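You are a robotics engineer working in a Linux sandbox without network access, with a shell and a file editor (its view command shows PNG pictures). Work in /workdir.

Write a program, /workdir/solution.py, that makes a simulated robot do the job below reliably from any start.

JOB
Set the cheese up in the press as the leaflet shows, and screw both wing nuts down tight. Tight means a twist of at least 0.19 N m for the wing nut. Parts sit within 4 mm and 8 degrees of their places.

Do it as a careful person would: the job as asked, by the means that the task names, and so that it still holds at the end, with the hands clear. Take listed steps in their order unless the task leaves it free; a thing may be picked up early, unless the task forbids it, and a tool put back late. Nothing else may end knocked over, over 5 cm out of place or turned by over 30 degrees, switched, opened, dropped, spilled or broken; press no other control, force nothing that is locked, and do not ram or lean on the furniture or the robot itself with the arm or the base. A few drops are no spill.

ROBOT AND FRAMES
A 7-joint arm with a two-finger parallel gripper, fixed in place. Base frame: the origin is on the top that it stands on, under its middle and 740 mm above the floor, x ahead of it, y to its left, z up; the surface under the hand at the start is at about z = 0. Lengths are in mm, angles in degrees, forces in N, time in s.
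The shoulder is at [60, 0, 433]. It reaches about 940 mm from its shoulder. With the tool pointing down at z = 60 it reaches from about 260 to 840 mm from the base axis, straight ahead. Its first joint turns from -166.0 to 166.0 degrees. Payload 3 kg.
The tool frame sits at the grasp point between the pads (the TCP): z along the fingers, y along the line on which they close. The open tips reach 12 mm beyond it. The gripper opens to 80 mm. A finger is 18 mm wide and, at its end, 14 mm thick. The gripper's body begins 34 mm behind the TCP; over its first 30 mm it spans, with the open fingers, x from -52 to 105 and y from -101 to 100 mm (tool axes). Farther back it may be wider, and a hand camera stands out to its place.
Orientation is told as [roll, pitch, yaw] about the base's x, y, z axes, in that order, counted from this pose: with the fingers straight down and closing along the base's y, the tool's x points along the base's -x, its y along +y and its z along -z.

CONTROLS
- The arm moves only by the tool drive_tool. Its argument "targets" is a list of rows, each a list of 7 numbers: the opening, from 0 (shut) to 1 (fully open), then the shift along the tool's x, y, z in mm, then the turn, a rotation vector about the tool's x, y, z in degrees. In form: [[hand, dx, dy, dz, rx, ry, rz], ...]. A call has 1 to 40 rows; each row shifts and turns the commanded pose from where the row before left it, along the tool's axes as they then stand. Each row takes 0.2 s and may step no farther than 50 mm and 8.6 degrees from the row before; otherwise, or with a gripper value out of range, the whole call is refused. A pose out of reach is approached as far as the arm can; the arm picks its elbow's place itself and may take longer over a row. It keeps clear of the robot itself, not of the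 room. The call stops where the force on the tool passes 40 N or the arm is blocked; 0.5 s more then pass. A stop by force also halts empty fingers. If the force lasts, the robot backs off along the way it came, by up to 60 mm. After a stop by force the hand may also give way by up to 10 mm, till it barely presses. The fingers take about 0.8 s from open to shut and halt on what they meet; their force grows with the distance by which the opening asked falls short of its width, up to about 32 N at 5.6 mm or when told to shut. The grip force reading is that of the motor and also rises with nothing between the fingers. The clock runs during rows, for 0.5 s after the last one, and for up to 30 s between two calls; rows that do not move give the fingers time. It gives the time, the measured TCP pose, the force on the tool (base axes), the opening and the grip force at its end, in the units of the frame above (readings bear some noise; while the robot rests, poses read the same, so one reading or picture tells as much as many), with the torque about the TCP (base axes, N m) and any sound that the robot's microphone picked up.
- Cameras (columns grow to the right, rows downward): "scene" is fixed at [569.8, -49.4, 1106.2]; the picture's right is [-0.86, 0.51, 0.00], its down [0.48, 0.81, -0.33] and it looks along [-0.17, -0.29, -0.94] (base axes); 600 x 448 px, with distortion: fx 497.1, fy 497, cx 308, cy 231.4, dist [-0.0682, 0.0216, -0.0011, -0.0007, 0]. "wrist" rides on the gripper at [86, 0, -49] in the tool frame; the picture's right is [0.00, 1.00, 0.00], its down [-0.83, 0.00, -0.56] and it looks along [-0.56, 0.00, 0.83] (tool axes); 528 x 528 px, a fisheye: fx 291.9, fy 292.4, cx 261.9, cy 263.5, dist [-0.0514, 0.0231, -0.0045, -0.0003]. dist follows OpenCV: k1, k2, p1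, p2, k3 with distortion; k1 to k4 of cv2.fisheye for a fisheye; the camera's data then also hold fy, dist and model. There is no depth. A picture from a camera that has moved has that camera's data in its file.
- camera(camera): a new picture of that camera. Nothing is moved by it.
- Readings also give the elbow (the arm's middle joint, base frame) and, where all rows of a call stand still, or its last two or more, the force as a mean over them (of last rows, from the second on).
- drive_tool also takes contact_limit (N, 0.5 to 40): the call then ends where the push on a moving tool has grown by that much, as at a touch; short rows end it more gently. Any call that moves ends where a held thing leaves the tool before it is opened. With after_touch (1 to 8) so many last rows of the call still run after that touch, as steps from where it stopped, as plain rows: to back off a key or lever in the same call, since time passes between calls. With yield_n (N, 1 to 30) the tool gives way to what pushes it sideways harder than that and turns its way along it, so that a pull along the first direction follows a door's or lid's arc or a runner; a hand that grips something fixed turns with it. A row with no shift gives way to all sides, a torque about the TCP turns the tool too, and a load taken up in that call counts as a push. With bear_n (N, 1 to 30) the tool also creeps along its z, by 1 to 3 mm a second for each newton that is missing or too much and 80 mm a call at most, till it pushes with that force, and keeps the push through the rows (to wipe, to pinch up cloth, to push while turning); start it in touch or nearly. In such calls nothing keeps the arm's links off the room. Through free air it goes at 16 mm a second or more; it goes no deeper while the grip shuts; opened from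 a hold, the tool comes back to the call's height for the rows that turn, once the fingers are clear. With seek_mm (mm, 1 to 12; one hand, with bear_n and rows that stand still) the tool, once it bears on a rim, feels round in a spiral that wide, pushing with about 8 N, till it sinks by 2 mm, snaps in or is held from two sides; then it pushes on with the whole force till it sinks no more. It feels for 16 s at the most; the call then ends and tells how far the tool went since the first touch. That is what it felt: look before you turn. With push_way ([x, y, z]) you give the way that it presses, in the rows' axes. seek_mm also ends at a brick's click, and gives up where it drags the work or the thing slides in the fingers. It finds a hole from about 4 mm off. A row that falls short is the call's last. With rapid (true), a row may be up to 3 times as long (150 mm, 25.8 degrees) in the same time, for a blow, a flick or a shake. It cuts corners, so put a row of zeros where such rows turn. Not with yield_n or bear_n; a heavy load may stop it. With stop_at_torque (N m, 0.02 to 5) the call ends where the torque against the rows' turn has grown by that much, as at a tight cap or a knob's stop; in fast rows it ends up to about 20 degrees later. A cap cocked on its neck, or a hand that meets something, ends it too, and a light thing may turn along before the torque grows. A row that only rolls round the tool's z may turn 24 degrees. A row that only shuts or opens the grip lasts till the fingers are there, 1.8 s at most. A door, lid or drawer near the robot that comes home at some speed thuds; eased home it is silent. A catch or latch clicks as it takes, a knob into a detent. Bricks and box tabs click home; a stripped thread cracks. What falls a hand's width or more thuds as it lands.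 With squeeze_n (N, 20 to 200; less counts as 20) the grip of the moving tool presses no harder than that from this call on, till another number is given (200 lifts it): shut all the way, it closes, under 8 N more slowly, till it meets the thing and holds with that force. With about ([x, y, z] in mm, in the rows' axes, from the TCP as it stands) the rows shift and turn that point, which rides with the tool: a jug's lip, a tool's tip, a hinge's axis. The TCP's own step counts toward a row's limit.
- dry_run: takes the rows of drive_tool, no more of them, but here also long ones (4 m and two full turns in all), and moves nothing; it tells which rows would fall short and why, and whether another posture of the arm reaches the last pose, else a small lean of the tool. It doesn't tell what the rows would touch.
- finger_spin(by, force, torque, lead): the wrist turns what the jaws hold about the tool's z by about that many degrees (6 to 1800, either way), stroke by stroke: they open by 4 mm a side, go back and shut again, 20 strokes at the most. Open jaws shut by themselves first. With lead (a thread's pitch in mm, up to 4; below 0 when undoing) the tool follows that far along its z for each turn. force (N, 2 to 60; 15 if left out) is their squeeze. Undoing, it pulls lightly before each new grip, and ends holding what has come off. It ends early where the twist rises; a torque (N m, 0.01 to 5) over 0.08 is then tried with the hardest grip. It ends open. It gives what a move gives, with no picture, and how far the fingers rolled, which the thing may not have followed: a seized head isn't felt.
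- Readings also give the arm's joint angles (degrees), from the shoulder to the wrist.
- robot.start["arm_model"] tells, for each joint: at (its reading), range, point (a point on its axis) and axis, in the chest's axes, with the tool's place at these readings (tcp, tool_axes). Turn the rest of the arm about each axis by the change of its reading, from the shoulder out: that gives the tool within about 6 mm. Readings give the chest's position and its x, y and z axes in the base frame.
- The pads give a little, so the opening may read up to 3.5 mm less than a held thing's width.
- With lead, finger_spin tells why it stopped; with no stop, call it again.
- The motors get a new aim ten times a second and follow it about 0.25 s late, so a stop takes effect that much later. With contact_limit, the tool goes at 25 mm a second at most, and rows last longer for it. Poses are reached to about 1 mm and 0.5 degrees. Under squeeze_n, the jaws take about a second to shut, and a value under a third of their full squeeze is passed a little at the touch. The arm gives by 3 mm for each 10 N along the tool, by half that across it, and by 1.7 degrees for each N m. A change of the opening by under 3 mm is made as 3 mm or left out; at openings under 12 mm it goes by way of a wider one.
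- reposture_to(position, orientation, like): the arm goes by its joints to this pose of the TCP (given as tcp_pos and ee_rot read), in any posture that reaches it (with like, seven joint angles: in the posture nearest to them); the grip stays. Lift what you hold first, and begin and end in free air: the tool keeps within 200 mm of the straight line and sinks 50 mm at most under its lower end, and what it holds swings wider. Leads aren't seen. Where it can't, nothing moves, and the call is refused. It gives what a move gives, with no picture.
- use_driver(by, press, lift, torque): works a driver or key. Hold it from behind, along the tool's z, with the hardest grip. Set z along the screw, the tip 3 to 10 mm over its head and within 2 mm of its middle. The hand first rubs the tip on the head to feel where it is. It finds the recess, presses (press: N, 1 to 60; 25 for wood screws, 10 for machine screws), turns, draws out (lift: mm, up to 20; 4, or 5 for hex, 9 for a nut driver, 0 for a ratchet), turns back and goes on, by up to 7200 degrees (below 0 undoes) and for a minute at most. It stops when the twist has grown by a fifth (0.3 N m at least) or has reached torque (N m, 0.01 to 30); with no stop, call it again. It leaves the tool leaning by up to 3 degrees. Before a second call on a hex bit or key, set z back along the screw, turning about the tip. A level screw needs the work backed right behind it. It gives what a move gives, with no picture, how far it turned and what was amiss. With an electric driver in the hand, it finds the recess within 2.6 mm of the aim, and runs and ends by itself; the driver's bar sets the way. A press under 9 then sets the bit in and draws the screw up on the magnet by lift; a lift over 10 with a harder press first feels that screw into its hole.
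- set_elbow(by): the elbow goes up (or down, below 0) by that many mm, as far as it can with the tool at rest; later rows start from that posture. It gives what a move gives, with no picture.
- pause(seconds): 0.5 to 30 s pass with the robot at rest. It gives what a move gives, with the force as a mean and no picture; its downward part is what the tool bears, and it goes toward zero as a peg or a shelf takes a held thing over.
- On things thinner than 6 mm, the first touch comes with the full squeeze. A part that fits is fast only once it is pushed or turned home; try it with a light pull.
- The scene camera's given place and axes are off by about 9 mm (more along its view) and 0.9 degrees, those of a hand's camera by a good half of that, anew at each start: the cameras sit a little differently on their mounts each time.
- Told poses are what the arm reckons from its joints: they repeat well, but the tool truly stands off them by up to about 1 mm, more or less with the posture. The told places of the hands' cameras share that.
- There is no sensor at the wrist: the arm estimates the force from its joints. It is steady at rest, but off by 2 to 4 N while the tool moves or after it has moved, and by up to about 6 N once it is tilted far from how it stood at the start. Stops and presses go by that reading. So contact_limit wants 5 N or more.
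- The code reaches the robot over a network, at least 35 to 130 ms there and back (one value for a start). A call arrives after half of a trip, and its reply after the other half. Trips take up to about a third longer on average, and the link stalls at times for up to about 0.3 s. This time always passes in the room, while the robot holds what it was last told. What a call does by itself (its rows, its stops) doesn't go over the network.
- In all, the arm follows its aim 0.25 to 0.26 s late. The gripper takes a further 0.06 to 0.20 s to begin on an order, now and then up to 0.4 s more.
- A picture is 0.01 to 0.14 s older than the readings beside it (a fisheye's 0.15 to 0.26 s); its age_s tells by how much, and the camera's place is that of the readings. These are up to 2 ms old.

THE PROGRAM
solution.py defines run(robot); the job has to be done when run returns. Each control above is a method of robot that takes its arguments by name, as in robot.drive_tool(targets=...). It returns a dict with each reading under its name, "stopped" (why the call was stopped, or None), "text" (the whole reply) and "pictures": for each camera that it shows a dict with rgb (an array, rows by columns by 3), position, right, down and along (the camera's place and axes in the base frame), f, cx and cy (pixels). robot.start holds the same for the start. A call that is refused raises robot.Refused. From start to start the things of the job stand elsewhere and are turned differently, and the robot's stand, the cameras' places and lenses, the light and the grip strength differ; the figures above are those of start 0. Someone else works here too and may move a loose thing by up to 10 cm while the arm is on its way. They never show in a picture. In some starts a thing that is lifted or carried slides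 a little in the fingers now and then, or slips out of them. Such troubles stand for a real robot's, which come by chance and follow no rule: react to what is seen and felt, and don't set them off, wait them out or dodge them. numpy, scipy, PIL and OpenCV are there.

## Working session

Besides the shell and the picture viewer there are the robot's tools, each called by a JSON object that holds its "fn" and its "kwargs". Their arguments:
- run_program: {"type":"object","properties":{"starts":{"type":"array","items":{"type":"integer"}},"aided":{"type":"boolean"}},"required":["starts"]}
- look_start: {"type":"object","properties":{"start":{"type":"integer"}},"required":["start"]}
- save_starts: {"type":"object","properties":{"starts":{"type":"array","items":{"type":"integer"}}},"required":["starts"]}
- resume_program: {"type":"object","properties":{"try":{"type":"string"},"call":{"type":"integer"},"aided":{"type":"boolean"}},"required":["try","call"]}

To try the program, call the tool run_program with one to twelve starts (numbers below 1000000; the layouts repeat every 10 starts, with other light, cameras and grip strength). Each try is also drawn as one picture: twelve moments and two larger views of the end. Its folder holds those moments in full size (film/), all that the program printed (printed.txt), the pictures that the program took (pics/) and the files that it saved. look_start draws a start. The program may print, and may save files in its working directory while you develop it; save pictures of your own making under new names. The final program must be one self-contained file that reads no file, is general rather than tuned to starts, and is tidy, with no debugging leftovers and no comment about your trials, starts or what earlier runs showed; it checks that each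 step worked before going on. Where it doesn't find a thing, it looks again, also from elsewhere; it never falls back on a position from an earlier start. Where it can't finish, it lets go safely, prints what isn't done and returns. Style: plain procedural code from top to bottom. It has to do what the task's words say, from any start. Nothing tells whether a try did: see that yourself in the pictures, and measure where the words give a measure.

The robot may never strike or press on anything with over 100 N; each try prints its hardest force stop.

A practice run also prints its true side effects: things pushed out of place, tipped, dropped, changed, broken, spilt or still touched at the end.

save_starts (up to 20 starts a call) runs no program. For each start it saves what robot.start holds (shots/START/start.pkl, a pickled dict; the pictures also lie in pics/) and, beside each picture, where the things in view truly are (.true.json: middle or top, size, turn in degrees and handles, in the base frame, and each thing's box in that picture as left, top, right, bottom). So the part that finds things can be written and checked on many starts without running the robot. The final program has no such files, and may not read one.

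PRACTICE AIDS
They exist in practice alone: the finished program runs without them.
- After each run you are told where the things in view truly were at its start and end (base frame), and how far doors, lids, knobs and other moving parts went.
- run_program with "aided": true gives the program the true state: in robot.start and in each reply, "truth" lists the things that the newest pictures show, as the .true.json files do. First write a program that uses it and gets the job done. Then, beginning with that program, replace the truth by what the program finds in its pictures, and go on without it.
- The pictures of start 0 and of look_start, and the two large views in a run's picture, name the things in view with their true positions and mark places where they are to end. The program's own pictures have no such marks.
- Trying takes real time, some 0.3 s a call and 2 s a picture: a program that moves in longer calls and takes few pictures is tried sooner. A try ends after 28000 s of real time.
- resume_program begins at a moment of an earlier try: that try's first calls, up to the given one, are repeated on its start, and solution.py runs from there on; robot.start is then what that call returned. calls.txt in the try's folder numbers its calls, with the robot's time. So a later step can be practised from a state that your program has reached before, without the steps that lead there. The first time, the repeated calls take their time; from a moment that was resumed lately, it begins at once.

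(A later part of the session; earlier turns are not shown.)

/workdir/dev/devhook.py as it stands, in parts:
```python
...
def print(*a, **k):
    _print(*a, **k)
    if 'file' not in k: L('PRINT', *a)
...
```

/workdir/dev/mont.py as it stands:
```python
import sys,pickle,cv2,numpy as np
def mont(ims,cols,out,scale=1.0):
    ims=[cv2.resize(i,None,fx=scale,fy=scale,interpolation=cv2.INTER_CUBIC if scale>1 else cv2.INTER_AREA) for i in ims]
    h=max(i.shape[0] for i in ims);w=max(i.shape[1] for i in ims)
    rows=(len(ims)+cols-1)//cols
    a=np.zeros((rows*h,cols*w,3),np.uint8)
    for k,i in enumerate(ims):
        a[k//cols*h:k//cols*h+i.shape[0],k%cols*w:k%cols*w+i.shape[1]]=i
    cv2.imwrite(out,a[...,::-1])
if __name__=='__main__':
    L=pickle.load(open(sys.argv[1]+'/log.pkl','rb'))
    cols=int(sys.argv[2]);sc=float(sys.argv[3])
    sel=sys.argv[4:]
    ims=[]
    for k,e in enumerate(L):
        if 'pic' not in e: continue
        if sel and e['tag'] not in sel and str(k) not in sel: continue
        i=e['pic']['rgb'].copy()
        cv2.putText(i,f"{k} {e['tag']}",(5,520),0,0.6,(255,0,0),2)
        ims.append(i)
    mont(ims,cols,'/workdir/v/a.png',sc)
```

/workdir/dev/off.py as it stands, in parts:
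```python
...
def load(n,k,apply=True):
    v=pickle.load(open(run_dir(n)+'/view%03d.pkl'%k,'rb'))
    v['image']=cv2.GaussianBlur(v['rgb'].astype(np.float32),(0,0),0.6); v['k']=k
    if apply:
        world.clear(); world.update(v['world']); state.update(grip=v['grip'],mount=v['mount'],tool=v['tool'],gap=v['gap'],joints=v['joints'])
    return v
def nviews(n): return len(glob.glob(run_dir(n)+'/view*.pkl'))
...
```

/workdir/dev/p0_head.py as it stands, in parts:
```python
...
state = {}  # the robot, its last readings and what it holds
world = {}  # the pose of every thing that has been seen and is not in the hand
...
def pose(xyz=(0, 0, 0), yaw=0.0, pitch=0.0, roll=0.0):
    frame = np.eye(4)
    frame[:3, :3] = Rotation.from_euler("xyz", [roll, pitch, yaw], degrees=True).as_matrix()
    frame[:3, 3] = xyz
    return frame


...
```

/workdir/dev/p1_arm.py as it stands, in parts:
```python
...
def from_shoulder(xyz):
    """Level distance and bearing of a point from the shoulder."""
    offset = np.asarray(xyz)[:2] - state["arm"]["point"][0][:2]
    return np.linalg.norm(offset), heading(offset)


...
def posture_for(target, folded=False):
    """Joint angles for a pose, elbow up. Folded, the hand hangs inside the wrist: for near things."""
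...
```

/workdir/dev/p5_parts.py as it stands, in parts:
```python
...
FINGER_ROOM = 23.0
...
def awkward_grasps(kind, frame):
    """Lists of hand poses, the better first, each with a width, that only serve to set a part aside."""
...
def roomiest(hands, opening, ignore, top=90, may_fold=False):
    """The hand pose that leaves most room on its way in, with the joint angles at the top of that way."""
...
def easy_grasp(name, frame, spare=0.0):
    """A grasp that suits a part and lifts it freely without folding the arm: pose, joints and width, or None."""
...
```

{"fn": "run_program", "kwargs": {"starts": [83,84,85,86,87,88,89,90,91,92,93,94]}}

```text
start 83: the program ran to its end; ended at 832 s after 501 calls; force stops 0; side effects: none; picture: runs/027_start83/film.png
truly, at the start (base frame, mm): press base middle [431.0, -332.0, 110.0], turned 131.0 degrees; whey pan middle [568.0, -568.0, 10.0], turned 154.0 degrees; cheese mould middle [666.0, -304.0, 43.0], turned 132.0 degrees; wooden follower middle [739.0, -449.0, 30.0], turned 139.0 degrees; press bar middle [172.0, -186.0, 12.0], turned 108.0 degrees; press spring middle [340.0, -95.0, 28.0], turned 146.0 degrees; press spring middle [274.0, -50.0, 28.0], turned 146.0 degrees; wing nut middle [380.0, -44.0, 24.0], turned 146.0 degrees; wing nut middle [306.0, 7.0, 24.0], turned 146.0 degrees; peg board middle [324.0, -47.0, 10.0], turned 146.0 degrees
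truly, at the end (base frame, mm): press base middle [431.0, -332.0, 110.0], turned 131.0 degrees; whey pan middle [431.0, -333.0, 42.0], turned 148.0 degrees; cheese mould middle [431.0, -332.0, 78.0], turned 145.0 degrees; wooden follower middle [432.0, -332.0, 118.0], turned 121.0 degrees; press bar middle [431.0, -333.0, 160.0], turned -49.0 degrees; press spring middle [366.0, -256.0, 190.0], turned 157.0 degrees; press spring middle [498.0, -406.0, 190.0], turned 128.0 degrees; wing nut middle [366.0, -257.0, 223.0], turned -55.0 degrees; wing nut middle [497.0, -407.0, 223.0], turned -57.0 degrees; leaflet middle [394.0, -727.0, 133.0], turned 134.0 degrees
The cheese is set up in the press and both wing nuts are tight.

start 84: the program ran to its end; ended at 898 s after 532 calls; force stops 0; side effects: none; picture: runs/027_start84/film.png
truly, at the start (base frame, mm): press base middle [347.0, -440.0, 110.0], turned 126.0 degrees; whey pan middle [524.0, -646.0, 10.0], turned 122.0 degrees; cheese mould middle [594.0, -377.0, 43.0], turned 127.0 degrees; wooden follower middle [700.0, -557.0, 30.0], turned 119.0 degrees; press bar middle [90.0, -274.0, 12.0], turned 145.0 degrees; press spring middle [285.0, -176.0, 28.0], turned 153.0 degrees; press spring middle [214.0, -139.0, 28.0], turned 153.0 degrees; wing nut middle [319.0, -120.0, 24.0], turned 153.0 degrees; wing nut middle [239.0, -79.0, 24.0], turned 153.0 degrees; peg board middle [263.0, -131.0, 10.0], turned 153.0 degrees
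truly, at the end (base frame, mm): press base middle [346.0, -440.0, 110.0], turned 126.0 degrees; whey pan middle [346.0, -440.0, 42.0], turned 68.0 degrees; cheese mould middle [346.0, -441.0, 78.0], turned 164.0 degrees; wooden follower middle [347.0, -443.0, 118.0], turned 50.0 degrees; press bar middle [347.0, -441.0, 160.0], turned -53.0 degrees; press spring middle [286.0, -361.0, 190.0], turned 124.0 degrees; press spring middle [405.0, -519.0, 190.0], turned 113.0 degrees; wing nut middle [287.0, -359.0, 223.0], turned -72.0 degrees; wing nut middle [405.0, -521.0, 223.0], turned -71.0 degrees; leaflet middle [379.0, -849.0, 133.0], turned 128.0 degrees
Mishap: the spring slipped out of the fingers.
The cheese is set up in the press and both wing nuts are tight.

start 85: the program ran to its end; ended at 832 s after 502 calls; force stops 0; side effects: none; picture: runs/027_start85/film.png
truly, at the start (base frame, mm): press base middle [563.0, -152.0, 110.0], turned -178.0 degrees; whey pan middle [784.0, -169.0, 10.0], turned 177.0 degrees; cheese mould middle [670.0, 44.0, 43.0], turned -177.0 degrees; wooden follower middle [876.0, 12.0, 30.0], turned 170.0 degrees; press bar middle [219.0, -184.0, 12.0], turned -175.0 degrees; press spring middle [359.0, -9.0, 28.0], turned -165.0 degrees; press spring middle [282.0, -30.0, 28.0], turned -165.0 degrees; wing nut middle [347.0, 55.0, 24.0], turned -165.0 degrees; wing nut middle [260.0, 32.0, 24.0], turned -165.0 degrees; peg board middle [313.0, 10.0, 10.0], turned -165.0 degrees
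truly, at the end (base frame, mm): press base middle [565.0, -153.0, 110.0], turned -178.0 degrees; whey pan middle [565.0, -153.0, 42.0], turned -168.0 degrees; cheese mould middle [564.0, -153.0, 78.0], turned -176.0 degrees; wooden follower middle [566.0, -152.0, 118.0], turned 173.0 degrees; press bar middle [565.0, -153.0, 160.0], turned 2.0 degrees; press spring middle [465.0, -156.0, 190.0], turned -150.0 degrees; press spring middle [664.0, -149.0, 190.0], turned 165.0 degrees; wing nut middle [465.0, -157.0, 223.0], turned -36.0 degrees; wing nut middle [665.0, -150.0, 223.0], turned -30.0 degrees; leaflet middle [805.0, -447.0, 133.0], turned -179.0 degrees
The cheese is set up in the press and both wing nuts are tight.

start 86: the program ran to its end; ended at 885 s after 517 calls; force stops 0; side effects: none; picture: runs/027_start86/film.png
truly, at the start (base frame, mm): press base middle [547.0, -128.0, 110.0], turned -174.0 degrees; whey pan middle [817.0, -141.0, 10.0], turned -145.0 degrees; cheese mould middle [665.0, 85.0, 43.0], turned -151.0 degrees; wooden follower middle [850.0, 38.0, 30.0], turned 161.0 degrees; press bar middle [216.0, -175.0, 12.0], turned 162.0 degrees; press spring middle [366.0, 69.0, 28.0], turned -176.0 degrees; press spring middle [287.0, 63.0, 28.0], turned -176.0 degrees; wing nut middle [367.0, 134.0, 24.0], turned -176.0 degrees; wing nut middle [277.0, 127.0, 24.0], turned -176.0 degrees; peg board middle [324.0, 96.0, 10.0], turned -176.0 degrees
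truly, at the end (base frame, mm): press base middle [545.0, -127.0, 110.0], turned -175.0 degrees; whey pan middle [545.0, -128.0, 42.0], turned -170.0 degrees; cheese mould middle [546.0, -128.0, 78.0], turned -176.0 degrees; wooden follower middle [546.0, -127.0, 118.0], turned 106.0 degrees; press bar middle [546.0, -127.0, 160.0], turned 5.0 degrees; press spring middle [644.0, -118.0, 190.0], turned 144.0 degrees; wing nut middle [645.0, -118.0, 223.0], turned -27.0 degrees; leaflet middle [719.0, -402.0, 133.0], turned 180.0 degrees
The cheese is set up in the press and both wing nuts are tight.

start 87: the program ran to its end; ended at 748 s after 454 calls; force stops 0; side effects: none; picture: runs/027_start87/film.png
truly, at the start (base frame, mm): press base middle [541.0, -78.0, 110.0], turned -178.0 degrees; whey pan middle [813.0, -90.0, 10.0], turned 159.0 degrees; cheese mould middle [683.0, 132.0, 43.0], turned -170.0 degrees; wooden follower middle [899.0, 144.0, 30.0], turned 180.0 degrees; press bar middle [249.0, -173.0, 12.0], turned -177.0 degrees; press spring middle [387.0, 94.0, 28.0], turned -180.0 degrees; press spring middle [307.0, 94.0, 28.0], turned -180.0 degrees; wing nut middle [392.0, 159.0, 24.0], turned -180.0 degrees; wing nut middle [302.0, 159.0, 24.0], turned -180.0 degrees; peg board middle [347.0, 124.0, 10.0], turned -180.0 degrees
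truly, at the end (base frame, mm): press base middle [541.0, -79.0, 110.0], turned -178.0 degrees; whey pan middle [541.0, -79.0, 42.0], turned 159.0 degrees; cheese mould middle [540.0, -78.0, 78.0], turned -169.0 degrees; wooden follower middle [541.0, -79.0, 118.0], turned 106.0 degrees; press bar middle [541.0, -79.0, 160.0], turned 2.0 degrees; press spring middle [640.0, -75.0, 190.0], turned -163.0 degrees; press spring middle [441.0, -82.0, 190.0], turned 79.0 degrees; wing nut middle [441.0, -82.0, 223.0], turned -26.0 degrees; wing nut middle [640.0, -75.0, 223.0], turned -23.0 degrees; leaflet middle [815.0, -314.0, 133.0], turned -179.0 degrees
The cheese is set up in the press and both wing nuts are tight.

start 88: the program ran to its end; ended at 916 s after 569 calls; force stops 0; side effects: none; picture: runs/027_start88/film.png
truly, at the start (base frame, mm): press base middle [568.0, 49.0, 110.0], turned 178.0 degrees; whey pan middle [805.0, 27.0, 10.0], turned -172.0 degrees; cheese mould middle [695.0, 235.0, 43.0], turned 159.0 degrees; wooden follower middle [888.0, 230.0, 30.0], turned -168.0 degrees; press bar middle [246.0, -97.0, 12.0], turned 170.0 degrees; press spring middle [328.0, 147.0, 28.0], turned -157.0 degrees; press spring middle [255.0, 116.0, 28.0], turned -157.0 degrees; wing nut middle [307.0, 209.0, 24.0], turned -157.0 degrees; wing nut middle [224.0, 173.0, 24.0], turned -157.0 degrees; leaflet middle [879.0, -196.0, 133.0], turned -173.0 degrees; peg board middle [280.0, 159.0, 10.0], turned -157.0 degrees
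truly, at the end (base frame, mm): press base middle [567.0, 49.0, 110.0], turned 177.0 degrees; whey pan middle [568.0, 49.0, 42.0], turned -160.0 degrees; cheese mould middle [567.0, 49.0, 78.0], turned 161.0 degrees; wooden follower middle [568.0, 48.0, 118.0], turned 174.0 degrees; press bar middle [568.0, 50.0, 160.0], turned -3.0 degrees; press spring middle [467.0, 53.0, 190.0], turned -144.0 degrees; press spring middle [666.0, 44.0, 190.0], turned -147.0 degrees; wing nut middle [468.0, 53.0, 223.0], turned -9.0 degrees; wing nut middle [667.0, 44.0, 223.0], turned -11.0 degrees; leaflet middle [879.0, -196.0, 133.0], turned -173.0 degrees
Mishap: the mould slipped out of the fingers.
The cheese is set up in the press and both wing nuts are tight.

start 89: the program ran to its end; ended at 865 s after 529 calls; force stops 0; side effects: none; picture: runs/027_start89/film.png
truly, at the start (base frame, mm): press base middle [541.0, -59.0, 110.0], turned -178.0 degrees; whey pan middle [761.0, -46.0, 10.0], turned 177.0 degrees; cheese mould middle [714.0, 143.0, 43.0], turned 172.0 degrees; wooden follower middle [908.0, -30.0, 30.0], turned 170.0 degrees; press bar middle [228.0, -166.0, 12.0], turned 170.0 degrees; press spring middle [341.0, 23.0, 28.0], turned -170.0 degrees; press spring middle [262.0, 9.0, 28.0], turned -170.0 degrees; wing nut middle [335.0, 88.0, 24.0], turned -170.0 degrees; wing nut middle [246.0, 72.0, 24.0], turned -170.0 degrees; peg board middle [296.0, 46.0, 10.0], turned -170.0 degrees
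truly, at the end (base frame, mm): press base middle [541.0, -59.0, 110.0], turned -178.0 degrees; whey pan middle [542.0, -60.0, 42.0], turned -61.0 degrees; cheese mould middle [541.0, -60.0, 78.0], turned -173.0 degrees; wooden follower middle [541.0, -58.0, 118.0], turned 97.0 degrees; press bar middle [542.0, -59.0, 160.0], turned 2.0 degrees; press spring middle [442.0, -62.0, 190.0], turned -168.0 degrees; press spring middle [641.0, -55.0, 190.0], turned -170.0 degrees; wing nut middle [441.0, -63.0, 223.0], turned -25.0 degrees; wing nut middle [641.0, -55.0, 223.0], turned -19.0 degrees; leaflet middle [745.0, -271.0, 133.0], turned -177.0 degrees
The cheese is set up in the press and both wing nuts are tight.

start 90: the program ran to its end; ended at 825 s after 499 calls; force stops 0; side effects: none; picture: runs/027_start90/film.png
truly, at the start (base frame, mm): press base middle [350.0, -434.0, 110.0], turned 138.0 degrees; whey pan middle [513.0, -597.0, 10.0], turned 135.0 degrees; cheese mould middle [595.0, -418.0, 43.0], turned 157.0 degrees; wooden follower middle [725.0, -504.0, 30.0], turned 139.0 degrees; press bar middle [54.0, -272.0, 12.0], turned 149.0 degrees; press spring middle [266.0, -186.0, 28.0], turned 127.0 degrees; press spring middle [217.0, -123.0, 28.0], turned 127.0 degrees; wing nut middle [320.0, -151.0, 24.0], turned 127.0 degrees; wing nut middle [266.0, -79.0, 24.0], turned 127.0 degrees; peg board middle [265.0, -136.0, 10.0], turned 127.0 degrees
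truly, at the end (base frame, mm): press base middle [349.0, -434.0, 110.0], turned 138.0 degrees; whey pan middle [349.0, -436.0, 42.0], turned 150.0 degrees; cheese mould middle [349.0, -436.0, 78.0], turned 158.0 degrees; wooden follower middle [350.0, -435.0, 118.0], turned 126.0 degrees; press bar middle [350.0, -434.0, 160.0], turned -42.0 degrees; press spring middle [275.0, -367.0, 190.0], turned 56.0 degrees; press spring middle [424.0, -500.0, 190.0], turned 142.0 degrees; wing nut middle [275.0, -367.0, 223.0], turned -75.0 degrees; wing nut middle [423.0, -501.0, 223.0], turned -69.0 degrees; leaflet middle [327.0, -760.0, 133.0], turned 129.0 degrees
The cheese is set up in the press and both wing nuts are tight.

start 91: the program ran to its end; ended at 840 s after 511 calls; force stops 0; side effects: none; picture: runs/027_start91/film.png
truly, at the start (base frame, mm): press base middle [353.0, -415.0, 110.0], turned 137.0 degrees; whey pan middle [513.0, -597.0, 10.0], turned 135.0 degrees; cheese mould middle [574.0, -359.0, 43.0], turned 140.0 degrees; wooden follower middle [700.0, -544.0, 30.0], turned 156.0 degrees; press bar middle [95.0, -241.0, 12.0], turned 144.0 degrees; press spring middle [304.0, -162.0, 28.0], turned 149.0 degrees; press spring middle [235.0, -121.0, 28.0], turned 149.0 degrees; wing nut middle [342.0, -109.0, 24.0], turned 149.0 degrees; wing nut middle [264.0, -63.0, 24.0], turned 149.0 degrees; leaflet middle [338.0, -716.0, 133.0], turned 129.0 degrees; peg board middle [285.0, -116.0, 10.0], turned 149.0 degrees
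truly, at the end (base frame, mm): press base middle [352.0, -415.0, 110.0], turned 137.0 degrees; whey pan middle [352.0, -415.0, 42.0], turned 135.0 degrees; cheese mould middle [351.0, -416.0, 78.0], turned 141.0 degrees; wooden follower middle [352.0, -416.0, 118.0], turned 149.0 degrees; press bar middle [352.0, -416.0, 160.0], turned -43.0 degrees; press spring middle [279.0, -347.0, 190.0], turned 91.0 degrees; press spring middle [425.0, -483.0, 190.0], turned 102.0 degrees; wing nut middle [425.0, -483.0, 223.0], turned -67.0 degrees; wing nut middle [279.0, -347.0, 223.0], turned -73.0 degrees; leaflet middle [338.0, -716.0, 133.0], turned 129.0 degrees
The cheese is set up in the press and both wing nuts are tight.

start 92: the program ran to its end; ended at 1031 s after 603 calls; force stops 0; side effects: none; picture: runs/027_start92/film.png
truly, at the start (base frame, mm): press base middle [547.0, -70.0, 110.0], turned 170.0 degrees; whey pan middle [787.0, -68.0, 10.0], turned 180.0 degrees; cheese mould middle [709.0, 156.0, 43.0], turned 174.0 degrees; wooden follower middle [905.0, 133.0, 30.0], turned -159.0 degrees; press bar middle [224.0, -162.0, 12.0], turned 169.0 degrees; press spring middle [330.0, 64.0, 28.0], turned -163.0 degrees; press spring middle [253.0, 41.0, 28.0], turned -163.0 degrees; wing nut middle [316.0, 128.0, 24.0], turned -163.0 degrees; wing nut middle [229.0, 102.0, 24.0], turned -163.0 degrees; peg board middle [283.0, 82.0, 10.0], turned -163.0 degrees
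truly, at the end (base frame, mm): press base middle [547.0, -70.0, 110.0], turned 170.0 degrees; whey pan middle [547.0, -70.0, 42.0], turned -176.0 degrees; cheese mould middle [548.0, -69.0, 78.0], turned -178.0 degrees; wooden follower middle [548.0, -68.0, 118.0], turned 131.0 degrees; press bar middle [548.0, -70.0, 160.0], turned -10.0 degrees; press spring middle [448.0, -52.0, 190.0], turned -131.0 degrees; press spring middle [645.0, -87.0, 190.0], turned 76.0 degrees; wing nut middle [646.0, -86.0, 223.0], turned -24.0 degrees; wing nut middle [449.0, -53.0, 223.0], turned -24.0 degrees; leaflet middle [930.0, -281.0, 133.0], turned 171.0 degrees
Mishap: the spring slipped out of the fingers.
The cheese is set up in the press and both wing nuts are tight.

start 93: the program ran to its end; ended at 913 s after 552 calls; force stops 0; side effects: none; picture: runs/027_start93/film.png
truly, at the start (base frame, mm): press base middle [431.0, -332.0, 110.0], turned 131.0 degrees; whey pan middle [568.0, -568.0, 10.0], turned 154.0 degrees; cheese mould middle [666.0, -304.0, 43.0], turned 132.0 degrees; wooden follower middle [739.0, -449.0, 30.0], turned 139.0 degrees; press bar middle [172.0, -186.0, 12.0], turned 108.0 degrees; press spring middle [340.0, -95.0, 28.0], turned 146.0 degrees; press spring middle [274.0, -50.0, 28.0], turned 146.0 degrees; wing nut middle [380.0, -44.0, 24.0], turned 146.0 degrees; wing nut middle [306.0, 7.0, 24.0], turned 146.0 degrees; small farm cheese middle [-78.0, -290.0, 22.0], turned 135.0 degrees; leaflet middle [394.0, -727.0, 133.0], turned 134.0 degrees
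truly, at the end (base frame, mm): press base middle [431.0, -332.0, 110.0], turned 131.0 degrees; whey pan middle [431.0, -333.0, 42.0], turned 149.0 degrees; cheese mould middle [431.0, -333.0, 78.0], turned 143.0 degrees; wooden follower middle [431.0, -333.0, 118.0], turned 120.0 degrees; press bar middle [432.0, -332.0, 160.0], turned -49.0 degrees; press spring middle [364.0, -256.0, 190.0], turned 142.0 degrees; press spring middle [496.0, -407.0, 190.0], turned 141.0 degrees; wing nut middle [365.0, -257.0, 223.0], turned -53.0 degrees; wing nut middle [497.0, -407.0, 223.0], turned -57.0 degrees; leaflet middle [394.0, -727.0, 133.0], turned 134.0 degrees
Mishap: the spring slipped out of the fingers.
The cheese is set up in the press and both wing nuts are tight.

start 94: the program ran to its end; ended at 693 s after 387 calls; force stops 0; side effects: none; picture: runs/027_start94/film.png
truly, at the start (base frame, mm): press base middle [347.0, -440.0, 110.0], turned 126.0 degrees; whey pan middle [524.0, -646.0, 10.0], turned 122.0 degrees; cheese mould middle [594.0, -377.0, 43.0], turned 127.0 degrees; wooden follower middle [700.0, -557.0, 30.0], turned 119.0 degrees; press bar middle [90.0, -274.0, 12.0], turned 145.0 degrees; press spring middle [285.0, -176.0, 28.0], turned 153.0 degrees; press spring middle [214.0, -139.0, 28.0], turned 153.0 degrees; wing nut middle [319.0, -120.0, 24.0], turned 153.0 degrees; wing nut middle [239.0, -79.0, 24.0], turned 153.0 degrees; peg board middle [263.0, -131.0, 10.0], turned 153.0 degrees
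truly, at the end (base frame, mm): press base middle [347.0, -440.0, 110.0], turned 126.0 degrees; whey pan middle [346.0, -441.0, 42.0], turned 67.0 degrees; cheese mould middle [348.0, -442.0, 78.0], turned 164.0 degrees; wooden follower middle [656.0, -638.0, 30.0], turned 123.0 degrees; press bar middle [90.0, -274.0, 12.0], turned 145.0 degrees; press spring middle [285.0, -176.0, 28.0], turned 153.0 degrees; press spring middle [214.0, -139.0, 28.0], turned 153.0 degrees; wing nut middle [319.0, -120.0, 24.0], turned 153.0 degrees; wing nut middle [239.0, -79.0, 24.0], turned 153.0 degrees; leaflet middle [379.0, -849.0, 133.0], turned 128.0 degrees
Mishap: the fingers did not close well on the follower.
Mishap: the follower cannot be reached.
Mishap: the follower cannot be reached.
Mishap: the follower cannot be reached.
Mishap: the follower cannot be reached.
Mishap: the follower cannot be reached.
Mishap: the follower cannot be reached.
Mishap: the follower cannot be reached.
Mishap: the follower cannot be reached.
Mishap: the follower cannot be reached.
Mishap: the follower cannot be reached.
Mishap: the follower cannot be reached.
Stopped: the follower could not be put in its place. Not done: the follower on the curd; the bar over the rods; the first spring on its rod; the second spring on its rod; the first wing nut on its rod; the second wing nut on its rod; one wing nut tight; the other wing nut tight.
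```

```bash
cd /workdir/dev; grep -n "put_in\|Mishap\|> grip\|> set_aside\|find\b\|find_fallen" ../runs/027_start94/log.txt | cut -c1-220 | head -60; cat lg.sh
```

```text
1:   0.0   find press 700 p=[ 340.5 -447.1    0. ] rpy=[  0.    0.  126.4] 0.71 0.44 0.27 0.5 
2:   0.0   find press 700 p=[ 351.4 -440.2    0. ] rpy=[  0.    0.  126.4] 0.9 0.5 
5:   6.5   find press 400 p=[ 337.5 -437.2    0. ] rpy=[  0.    0.  126.5] 0.79 0.23 0.39 0.45 
15:  24.6   find mould 600 p=[ 594.7 -376.5    0. ] rpy=[0. 0. 0.] 0.59 0.21 0.32 0.29 0.28 
16:  24.6   find follower 600 p=[ 702.  -557.8    0. ] rpy=[0. 0. 0.] 0.86 0.2 
17:  24.6   find pan 600 p=[ 524.9 -647.8    0. ] rpy=[0. 0. 0.] 0.73 0.3 
18:  24.6   find bar 600 p=[  89.1 -275.4    0. ] rpy=[  0.    0.  145.5] 0.93 0.62 
19:  24.6   find board 600 p=[ 263.6 -132.3    0. ] rpy=[  0.   0. 153.] 0.79 
20:  24.6   find leaflet 600 p=[ 381.6 -857.3    0. ] rpy=[  0.   0. 128.] 0.53 0.43 
21:  24.6   find cheese 1 400 p=[-150.8 -363.     0. ] rpy=[0. 0. 0.] 0.69 0.72 0.31 0.29 0.29 
22:  24.6   find cheese 2 400 p=[-222.6 -249.2    0. ] rpy=[0. 0. 0.] 0.76 0.29 
30:  55.2   find board 250 p=[ 263.1 -131.2    0. ] rpy=[  0.    0.  152.9] 0.84 0.47 0.34 0.36 0.42 
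31:  55.2   find spring 1 90 p=[ 213.4 -139.7   10. ] rpy=[0. 0. 0.] 0.92 0.93 0.15 0.16 0.12 
32:  55.2   find spring 2 90 p=[ 284.9 -175.9   10. ] rpy=[0. 0. 0.] 0.93 0.15 0.12 
33:  55.2   find nut 1 90 p=[ 319.  -120.2   10. ] rpy=[  0.    0.  153.1] 0.93 0.95 0.27 0.28 0.22 
34:  55.2   find nut 2 90 p=[238.5 -79.1  10. ] rpy=[  0.    0.  152.9] 0.93 0.27 
36:  55.2 > grip pan {'nut 1': 240.0, 'nut 2': 240.0}
40:  68.3   find pan 140 p=[ 523.7 -647.6    0. ] rpy=[0. 0. 0.] 0.82 0.16 0.11 0.15 0.1 
60: 103.5 > grip mould {'nut 1': 240.0, 'nut 2': 240.0}
64: 107.1   find mould 140 p=[ 593.7 -377.     0. ] rpy=[0. 0. 0.] 0.68 0.2 0.16 0.19 0.13 
83: 138.3 > grip follower {'nut 1': 240.0, 'nut 2': 240.0}
87: 146.1   find follower 140 p=[ 700.  -557.7    0. ] rpy=[0. 0. 0.] 0.75 0.07 0.18 0.11 0.07 
92: 154.1 PRINT Mishap: the fingers did not close well on the follower.
104: 181.2   find press 160 p=[ 346.5 -440.6    0. ] rpy=[  0.    0.  126.5] 0.82 0.33 0.31 
112: 197.3   find_fallen follower 180 p=[ 656.6 -638.6    0.8] rpy=[-0.2 -0.1  0. ] 0.8 0.8 0.8 0.8 0.79 0.8 0.28 0.22 0.29 0.59 0.35 0.8 0.36 0.34 0.31 0.19 0.17 0.15 0.2 0.2 0.19 
114: 197.3 > grip follower {'nut 1': 240.0, 'nut 2': 240.0}
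115: 197.3 PRINT Mishap: the follower cannot be reached.
128: 229.8   find press 160 p=[ 346.4 -440.6    0. ] rpy=[  0.    0.  126.5] 0.82 0.34 0.3 
136: 246.0   find_fallen follower 180 p=[ 656.2 -638.3    1.3] rpy=[-0.4 -0.2  0. ] 0.77 0.77 0.77 0.77 0.77 0.77 0.32 0.39 0.25 0.14 0.1 0.09 0.2 0.16 0.18 0.21 0.2 0.21 0.77 0.77 0.77 
138: 246.0 > grip follower {'nut 1': 240.0, 'nut 2': 240.0}
139: 246.0 PRINT Mishap: the follower cannot be reached.
151: 278.1   find press 160 p=[ 346.3 -440.5    0. ] rpy=[  0.    0.  126.5] 0.84 0.32 
159: 294.1   find_fallen follower 180 p=[ 656.4 -638.3    1. ] rpy=[-0.1 -0.2  0. ] 0.8 0.8 0.8 0.8 0.79 0.8 0.34 0.41 0.28 0.13 0.1 0.12 0.15 0.17 0.15 0.09 0.08 0.08 0.34 0.29 0.32 
161: 294.1 > grip follower {'nut 1': 240.0, 'nut 2': 240.0}
162: 294.1 PRINT Mishap: the follower cannot be reached.
174: 325.8   find press 160 p=[ 346.4 -440.5    0. ] rpy=[  0.    0.  126.5] 0.83 0.35 0.32 
182: 342.1   find_fallen follower 180 p=[ 656.5 -638.3    1.2] rpy=[-0.3 -0.5  0. ] 0.78 0.78 0.77 0.79 0.78 0.79 0.35 0.32 0.34 0.13 0.11 0.09 0.18 0.15 0.18 0.19 0.2 0.21 0.11 0.09 0.1 
184: 342.1 > grip follower {'nut 1': 240.0, 'nut 2': 240.0}
185: 342.1 PRINT Mishap: the follower cannot be reached.
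197: 374.4   find press 160 p=[ 346.4 -440.5    0. ] rpy=[  0.    0.  126.5] 0.83 0.33 0.31 
205: 390.6   find_fallen follower 180 p=[ 656.1 -638.5    1.1] rpy=[-0.4 -0.1  0. ] 0.78 0.79 0.79 0.78 0.79 0.79 0.33 0.29 0.36 0.13 0.1 0.09 0.16 0.17 0.15 0.18 0.19 0.19 0.32 0.33 0.31 
207: 390.6 > grip follower {'nut 1': 240.0, 'nut 2': 240.0}
208: 390.6 PRINT Mishap: the follower cannot be reached.
220: 423.0   find press 160 p=[ 346.4 -440.6    0. ] rpy=[  0.    0.  126.5] 0.84 0.33 0.32 
228: 439.4   find_fallen follower 180 p=[ 656.4 -638.3    0.8] rpy=[-0. -0.  0.] 0.78 0.78 0.78 0.78 0.78 0.78 0.33 0.37 0.33 0.12 0.11 0.11 0.08 0.09 0.11 0.18 0.19 0.16 0.22 0.16 0.18 
230: 439.4 > grip follower {'nut 1': 240.0, 'nut 2': 240.0}
231: 439.4 PRINT Mishap: the follower cannot be reached.
243: 472.3   find press 160 p=[ 346.5 -440.7    0. ] rpy=[  0.    0.  126.5] 0.83 0.34 0.33 
251: 488.6   find_fallen follower 180 p=[ 656.4 -638.4    1. ] rpy=[-0.3 -0.3  0. ] 0.79 0.79 0.79 0.79 0.79 0.79 0.35 0.32 0.32 0.12 0.08 0.11 0.16 0.15 0.18 0.79 0.79 0.79 0.11 0.11 0.1 
253: 488.6 > grip follower {'nut 1': 240.0, 'nut 2': 240.0}
254: 488.6 PRINT Mishap: the follower cannot be reached.
267: 521.1   find press 160 p=[ 346.5 -440.5    0. ] rpy=[  0.    0.  126.5] 0.84 0.34 0.29 
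275: 537.3   find_fallen follower 180 p=[ 656.3 -638.4    1.6] rpy=[-0.7 -0.5  0. ] 0.77 0.78 0.78 0.78 0.78 0.78 0.35 0.36 0.31 0.13 0.1 0.1 0.17 0.17 0.19 0.07 0.12 0.07 0.31 0.36 0.32 
277: 537.3 > grip follower {'nut 1': 240.0, 'nut 2': 240.0}
278: 537.3 PRINT Mishap: the follower cannot be reached.
290: 569.9   find press 160 p=[ 346.4 -440.7    0. ] rpy=[  0.    0.  126.5] 0.85 0.34 0.32 
298: 586.2   find_fallen follower 180 p=[ 656.4 -638.3    1.6] rpy=[-0.5 -0.8  0. ] 0.78 0.78 0.78 0.78 0.77 0.77 0.32 0.36 0.3 0.13 0.12 0.1 0.16 0.14 0.18 0.09 0.09 0.07 0.18 0.23 0.18 
300: 586.2 > grip follower {'nut 1': 240.0, 'nut 2': 240.0}
301: 586.2 PRINT Mishap: the follower cannot be reached.
313: 618.8   find press 160 p=[ 346.4 -440.6    0. ] rpy=[  0.    0.  126.5] 0.85 0.34 0.32 
#!/bin/bash
# lg.sh run_dir t0 t1
awk -v a=${2:-0} -v b=${3:-99999} '$1>=a && $1<=b' /workdir/runs/$1/log.txt | grep -v "opening\|> stroke\|fit sight_nut\|> is_still\|> pick_up" | sed "s/{'nut 1.*}$//; s/stopped in row/row/; s/the force on the tool//; s/ T=\[[^]]*\]//; s/{'contact_limit': 7.0}//; s/changed by as much.*/touch/; s/  */ /g" | cut -c1-${4:-200}
```

View /workdir/runs/027_start94/film.png

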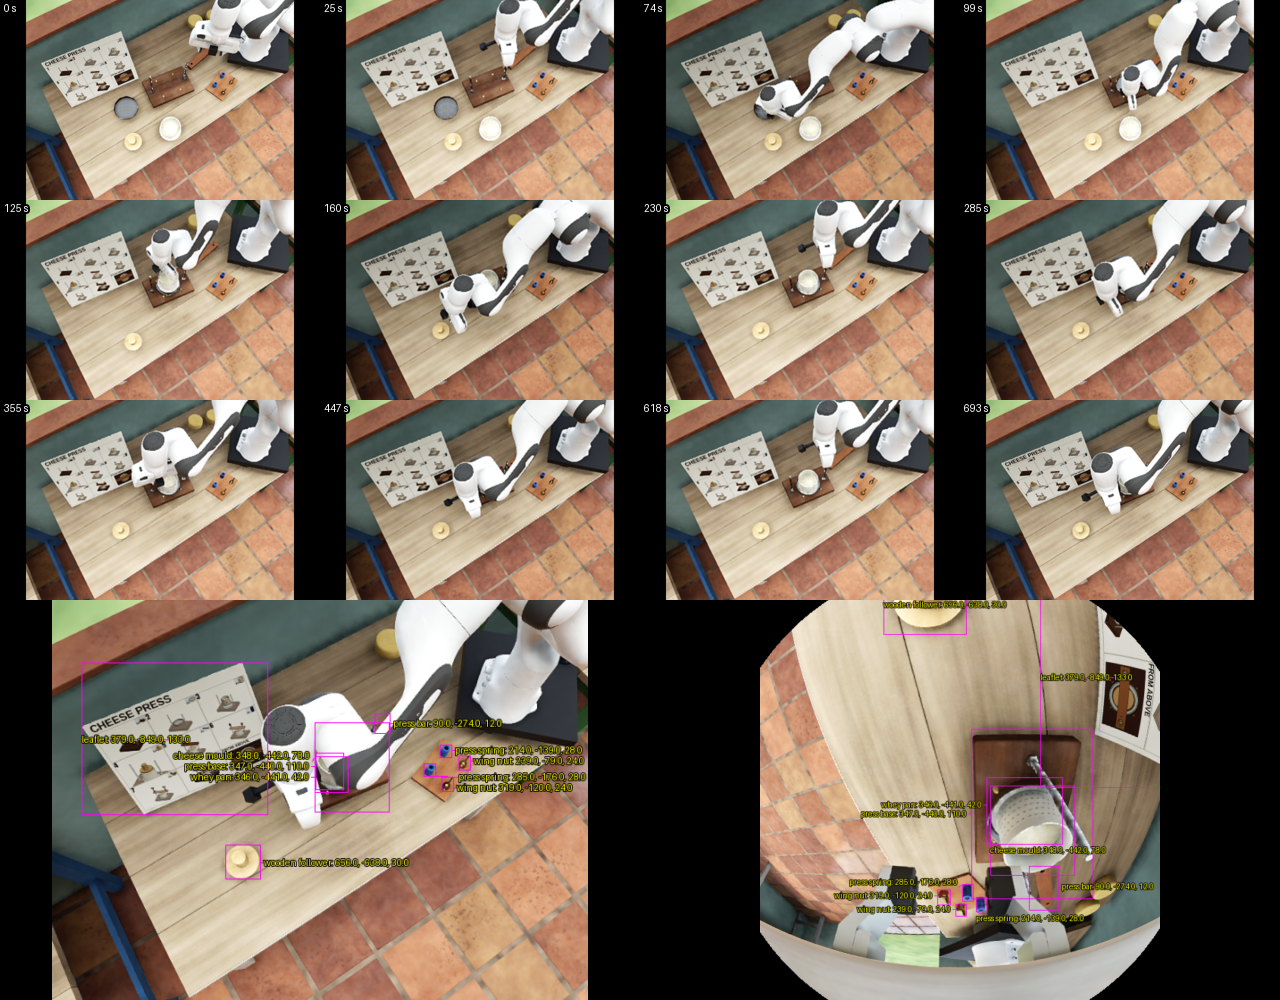

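```bash
cd /workdir/dev; ./lg.sh 027_start94 138 200 220; cat > t38.py <<'E'
from off import *
d='/workdir/runs/027_start94'
ks=[k for k in range(nviews(d))]
v=load(d,23); print(v['tag'],v['t'])
state['arm']=v['state']['arm']; state['chest']=v['state']['chest']
print(state['arm']['point'][0], state['chest'])
f=pose((656.6,-638.6,0))
world['follower']=f
print(from_shoulder(f[:3,3]))
print(easy_grasp('follower',f))
for hands,width in awkward_grasps('follower',f):
    n=sum(posture_for(h) is not None for h in hands)
    print(len(hands),n,roomiest(hands,width+FINGER_ROOM,['follower'],may_fold=True))
E
python3 t38.py
```

```text
 138.3 look 15 check_seat p=[ 315.8 -481.1 211.7] rpy=[ 0.3 0.1 -38.6] gap 20.2
 138.3 fit check_press press p=[ 345.7 -440.5 0. ] rpy=[ 0. 0. -53.3] 0.77 change p=[-0.6 -0.6 0. ] rpy=[0. 0. 0.1] 
 138.3 fit_near check_seat mould p=[ 346.4 -442.1 36.3] rpy=[ 0. 0. -38.6] 0.90 change p=[ 1.5 -0.7 0.3] rpy=[ 0. 0. -0.] 
 138.3 > grip follower 
 145.0 travelled: p=[668.8, -525.5, 124.9] rot=[-0.1, -30.9, -45.1] F=[0.5, -1.3, 0.5] gap=20.2 q=[-37, 63, -4, 79, 2, 8, 5] 
 146.1 look 16 is_still_there p=[ 669.1 -525.3 125. ] rpy=[ -0.1 -31. -45.1] gap 20.2
 146.1 find follower 140 p=[ 700. -557.7 0. ] rpy=[0. 0. 0.] 0.75 0.07 0.18 0.11 0.07 
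 151.8 drive feel_to 11 : p=[699.3, -558.0, 47.6] rot=[-0.1, -30.9, -44.6] F=[0.1, -0.8, 1.7] gap=60.2 q=[-39, 88, -4, 42, 2, 20, 5] 
 154.1 PRINT Mishap: the fingers did not close well on the follower.
 154.1 > back_off 
 158.2 drive back_off 7 {'contact_limit': 20}: p=[699.6, -558.4, 107.1] rot=[-0.1, -31.0, -44.6] F=[1.7, -1.3, 0.6] gap=15.9 q=[-39, 75, -4, 57, 2, 17, 4] 
 158.2 > locate_press 
 163.6 travelled: p=[391.6, -434.9, 319.6] rot=[0.1, -0.2, -56.7] F=[-0.8, 0.5, 1.0] gap=15.9 q=[-49, 8, -4, 126, 1, 46, 3] 
 164.8 look 17 circle_press p=[ 391.7 -435. 319.4] rpy=[ 0. -0.1 -56.7] gap 15.9
 167.8 travelled: p=[369.5, -473.9, 299.9] rot=[-0.1, -0.1, -142.1] F=[0.0, 0.7, 0.6] gap=15.9 q=[-54, 13, -3, 123, 1, 45, 85] 
 169.0 look 18 circle_press p=[ 369.5 -473.8 299.9] rpy=[ -0.1 -0.1 -142. ] gap 15.9
 175.8 travelled: p=[342.0, -396.1, 289.6] rot=[-0.2, 0.1, 32.9] F=[-0.5, 1.1, 0.9] gap=15.9 q=[-54, 2, 0, 139, 0, 38, -87] 
 177.0 look 19 circle_press p=[ 342. -396.1 289.6] rpy=[-0.2 0.1 32.9] gap 15.9
 180.0 travelled: p=[291.4, -393.0, 289.9] rot=[-0.2, 0.0, 112.9] F=[0.5, 0.4, 0.5] gap=15.9 q=[-55, -2, -4, 145, 0, 37, -172] 
 181.2 look 20 circle_press p=[ 291.5 -393.1 289.9] rpy=[ -0.2 -0. 112.8] gap 15.9
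 181.2 find press 160 p=[ 346.5 -440.6 0. ] rpy=[ 0. 0. 126.5] 0.82 0.33 0.31 
 181.2 > search_for follower 
 187.8 travelled: p=[573.0, -446.7, 210.4] rot=[-0.3, 0.0, -41.2] F=[-0.6, 0.0, 0.6] gap=15.9 q=[-40, 38, -1, 96, 0, 45, 0] 
 189.0 look 21 look_round p=[ 572.9 -446.7 210.4] rpy=[ -0.2 0. -41.1] gap 15.9
 192.0 travelled: p=[572.8, -447.1, 210.1] rot=[0.1, 0.2, 44.0] F=[-0.3, 0.4, 0.3] gap=15.9 q=[-42, 39, 1, 96, -1, 45, -84] 
 193.1 look 22 look_round p=[ 572.7 -447.2 210.1] rpy=[ 0.1 0.2 43.9] gap 15.9
 196.2 travelled: p=[572.9, -446.8, 210.1] rot=[0.1, 0.1, 129.2] F=[0.9, -0.4, 0.8] gap=15.9 q=[-41, 38, 0, 96, 0, 45, -170] 
 197.3 look 23 look_round p=[ 572.8 -447. 210.1] rpy=[ 0.1 0.1 129. ] gap 15.9
 197.3 find_fallen follower 180 p=[ 656.6 -638.6 0.8] rpy=[-0.2 -0.1 0. ] 0.8 0.8 0.8 0.8 0.79 0.8 0.28 0.22 0.29 0.59 0.35 0.8 0.36 0.34 0.31 0.19 0.17 0.15 0.2 0.2 0.19 
 197.3 > grip follower 
 197.3 PRINT Mishap: the follower cannot be reached.
 197.3 > back_off 
look_round 197.3
[60.  0.  0.] [  0.   -0.1 432.8]
(np.float64(873.9230629752255), np.float64(-46.94745463581746))
None
24 0 None
48 0 None
48 0 None
48 0 None
48 0 None
48 0 None
48 0 None
```

```bash
cd /workdir/dev; cat > t39.py <<'E'
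import glob,re,numpy as np
for d in sorted(glob.glob('/workdir/runs/0[12][0-9]_start*')):
    try: L=open(d+'/log.txt').read().split('\n')
    except: continue
    first={}; done=set()
    for l in L:
        m=re.match(r'\s*([\d.]+)\s+(find|find_fallen) (pan|mould|follower|bar|spring \d|nut \d|board|cheese \d|leaflet) \d+ p=\[([^\]]*)\] rpy=\[([^\]]*)\]',l)
        if 'slipped' in l or 'turned in' in l or '> set_aside' in l:
            done.add(cur)
        m2=re.match(r'.*> grip (\w+( \d)?)',l)
        if m2: cur=m2.group(1)
        if m:
            n=m.group(3); p=np.array(m.group(4).split(),float)
            if n not in first: first[n]=p
            elif n not in done and np.linalg.norm((p-first[n])[:2])>15:
                r=lambda p: np.hypot(p[0]-60,p[1])
                print(d[-12:],m.group(1),n,first[n].round(),p.round(),'d=%.0f'%np.linalg.norm((p-first[n])[:2]),'r %.0f -> %.0f'%(r(first[n]),r(p)), 'base r %.0f -> %.0f'%(np.hypot(*first[n][:2]),np.hypot(*p[:2])))
                done.add(n)
E
python3 t39.py; python3 - <<'E'
import pickle
s=pickle.load(open('/workdir/shots/0/start.pkl','rb'))
print(s['arm_model'])
E
```

```text
/019_start10 129.8 follower [ 726. -504.    0.] [ 661. -571.    0.] d=93 r 835 -> 829 base r 884 -> 874
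/019_start10 314.6 spring 2 [ 266. -187.   10.] [ 298. -234.    0.] d=57 r 278 -> 333 base r 325 -> 379
/019_start17 130.2 follower [897. 138.   0.] [800. 142.   0.] d=97 r 848 -> 753 base r 908 -> 812
/020_start21 139.4 follower [ 701. -546.    0.] [ 661. -474.    0.] d=82 r 842 -> 765 base r 888 -> 813
/020_start22 127.6 follower [909. 132.   0.] [807. 134.   0.] d=102 r 859 -> 759 base r 918 -> 818
/020_start23 130.5 follower [ 739. -450.    0.] [ 710. -396.    0.] d=61 r 814 -> 761 base r 865 -> 813
/020_start24 89.3 mould [ 597. -377.    0.] [ 546. -293.    0.] d=98 r 656 -> 568 base r 706 -> 620
/020_start24 151.3 follower [ 703. -559.    0.] [ 652. -472.    0.] d=101 r 852 -> 757 base r 898 -> 805
/020_start25 131.9 follower [878.  10.   0.] [821.  33.   0.] d=62 r 818 -> 761 base r 878 -> 821
/020_start26 61.8 pan [ 816. -140.    0.] [ 809. -121.    0.] d=20 r 769 -> 759 base r 828 -> 818
/020_start26 148.8 follower [850.  39.   0.] [819.  64.   0.] d=40 r 791 -> 761 base r 851 -> 821
/021_start31 278.4 follower [ 702. -545.    0.] [ 625. -517.    0.] d=81 r 841 -> 766 base r 888 -> 811
/021_start33 129.4 spring 2 [272. -49.  10.] [292. -68.  10.] d=28 r 217 -> 242 base r 276 -> 300
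/021_start33 251.3 follower [ 740. -452.    0.] [ 679. -449.    0.] d=61 r 816 -> 765 base r 867 -> 814
/022_start41 288.8 bar [  96. -241.    0.] [  96. -296.    1.] d=54 r 244 -> 298 base r 260 -> 311
/023_start53 92.7 pan [ 572. -568.    0.] [ 629. -572.    0.] d=57 r 765 -> 807 base r 806 -> 850
/023_start53 188.1 mould [ 668. -303.    0.] [ 436. -332.   37.] d=234 r 679 -> 502 base r 734 -> 548
/023_start54 123.2 mould [ 597. -377.    0.] [ 556. -440.    1.] d=75 r 656 -> 663 base r 706 -> 709
/023_start58 93.8 pan [796. -20.   0.] [799.  39.   0.] d=59 r 736 -> 740 base r 796 -> 800
/023_start58 794.7 board [306. 211.   0.] [267. 203.   0.] d=40 r 324 -> 290 base r 372 -> 335
/024_start62 96.8 pan [786. -67.   0.] [842. -85.  -2.] d=59 r 729 -> 787 base r 789 -> 846
/024_start62 175.5 mould [709. 157.   0.] [652. 168.  -0.] d=58 r 667 -> 616 base r 726 -> 674
/024_start64 296.2 board [ 264. -131.    0.] [ 283. -193.    0.] d=65 r 242 -> 295 base r 295 -> 342
/024_start64 351.3 spring 2 [ 286. -176.   10.] [ 322. -223.   10.] d=59 r 286 -> 344 base r 335 -> 391
/024_start64 398.4 nut 1 [239. -79.  10.] [ 236. -158.   10.] d=80 r 196 -> 237 base r 252 -> 284
/024_start65 388.4 bar [ 219. -187.    0.] [498.  -4.   6.] d=333 r 245 -> 438 base r 288 -> 498
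/025_start77 315.9 bar [ 248. -172.    0.] [ 181. -200.    2.] d=73 r 255 -> 234 base r 302 -> 270
/025_start82 119.5 pan [787. -68.   0.] [864. -77.  -0.] d=77 r 730 -> 807 base r 790 -> 867
/027_start94 197.3 follower [ 702. -558.    0.] [ 657. -639.    1.] d=93 r 850 -> 874 base r 897 -> 916
{'at': [-58.16, -3.05, -0.5, 143.09, -0.04, 39.97, -58.67], 'range': [[-164.0, 164.0], [-99.0, 99.0], [-164.0, 164.0], [6.0, 174.0], [-164.0, 164.0], [-33.0, 179.0], [-209.0, 119.0]], 'point': [[60.0, 0.0, 0.0], [60.0, 0.0, 0.0], [51.1, 14.3, 315.6], [94.0, -56.1, 320.0], [255.2, -320.7, 78.6], [255.2, -320.7, 78.6], [301.0, -395.8, -28.4]], 'axis': [[0.0, 0.0, 1.0], [0.8495, 0.5276, 0.0], [-0.0281, 0.0452, 0.9986], [0.8541, 0.5201, 0.0005], [0.3343, -0.5484, -0.7665], [0.8538, 0.5206, 0.0], [-0.0001, 0.0001, -1.0]], 'slides': [False, False, False, False, False, False, False], 'tcp': [301.0, -395.8, -128.4], 'tool_axes': [[-1.0, -0.0007, 0.0001], [-0.0007, 1.0, 0.0001], [-0.0001, 0.0001, -1.0]]}
```

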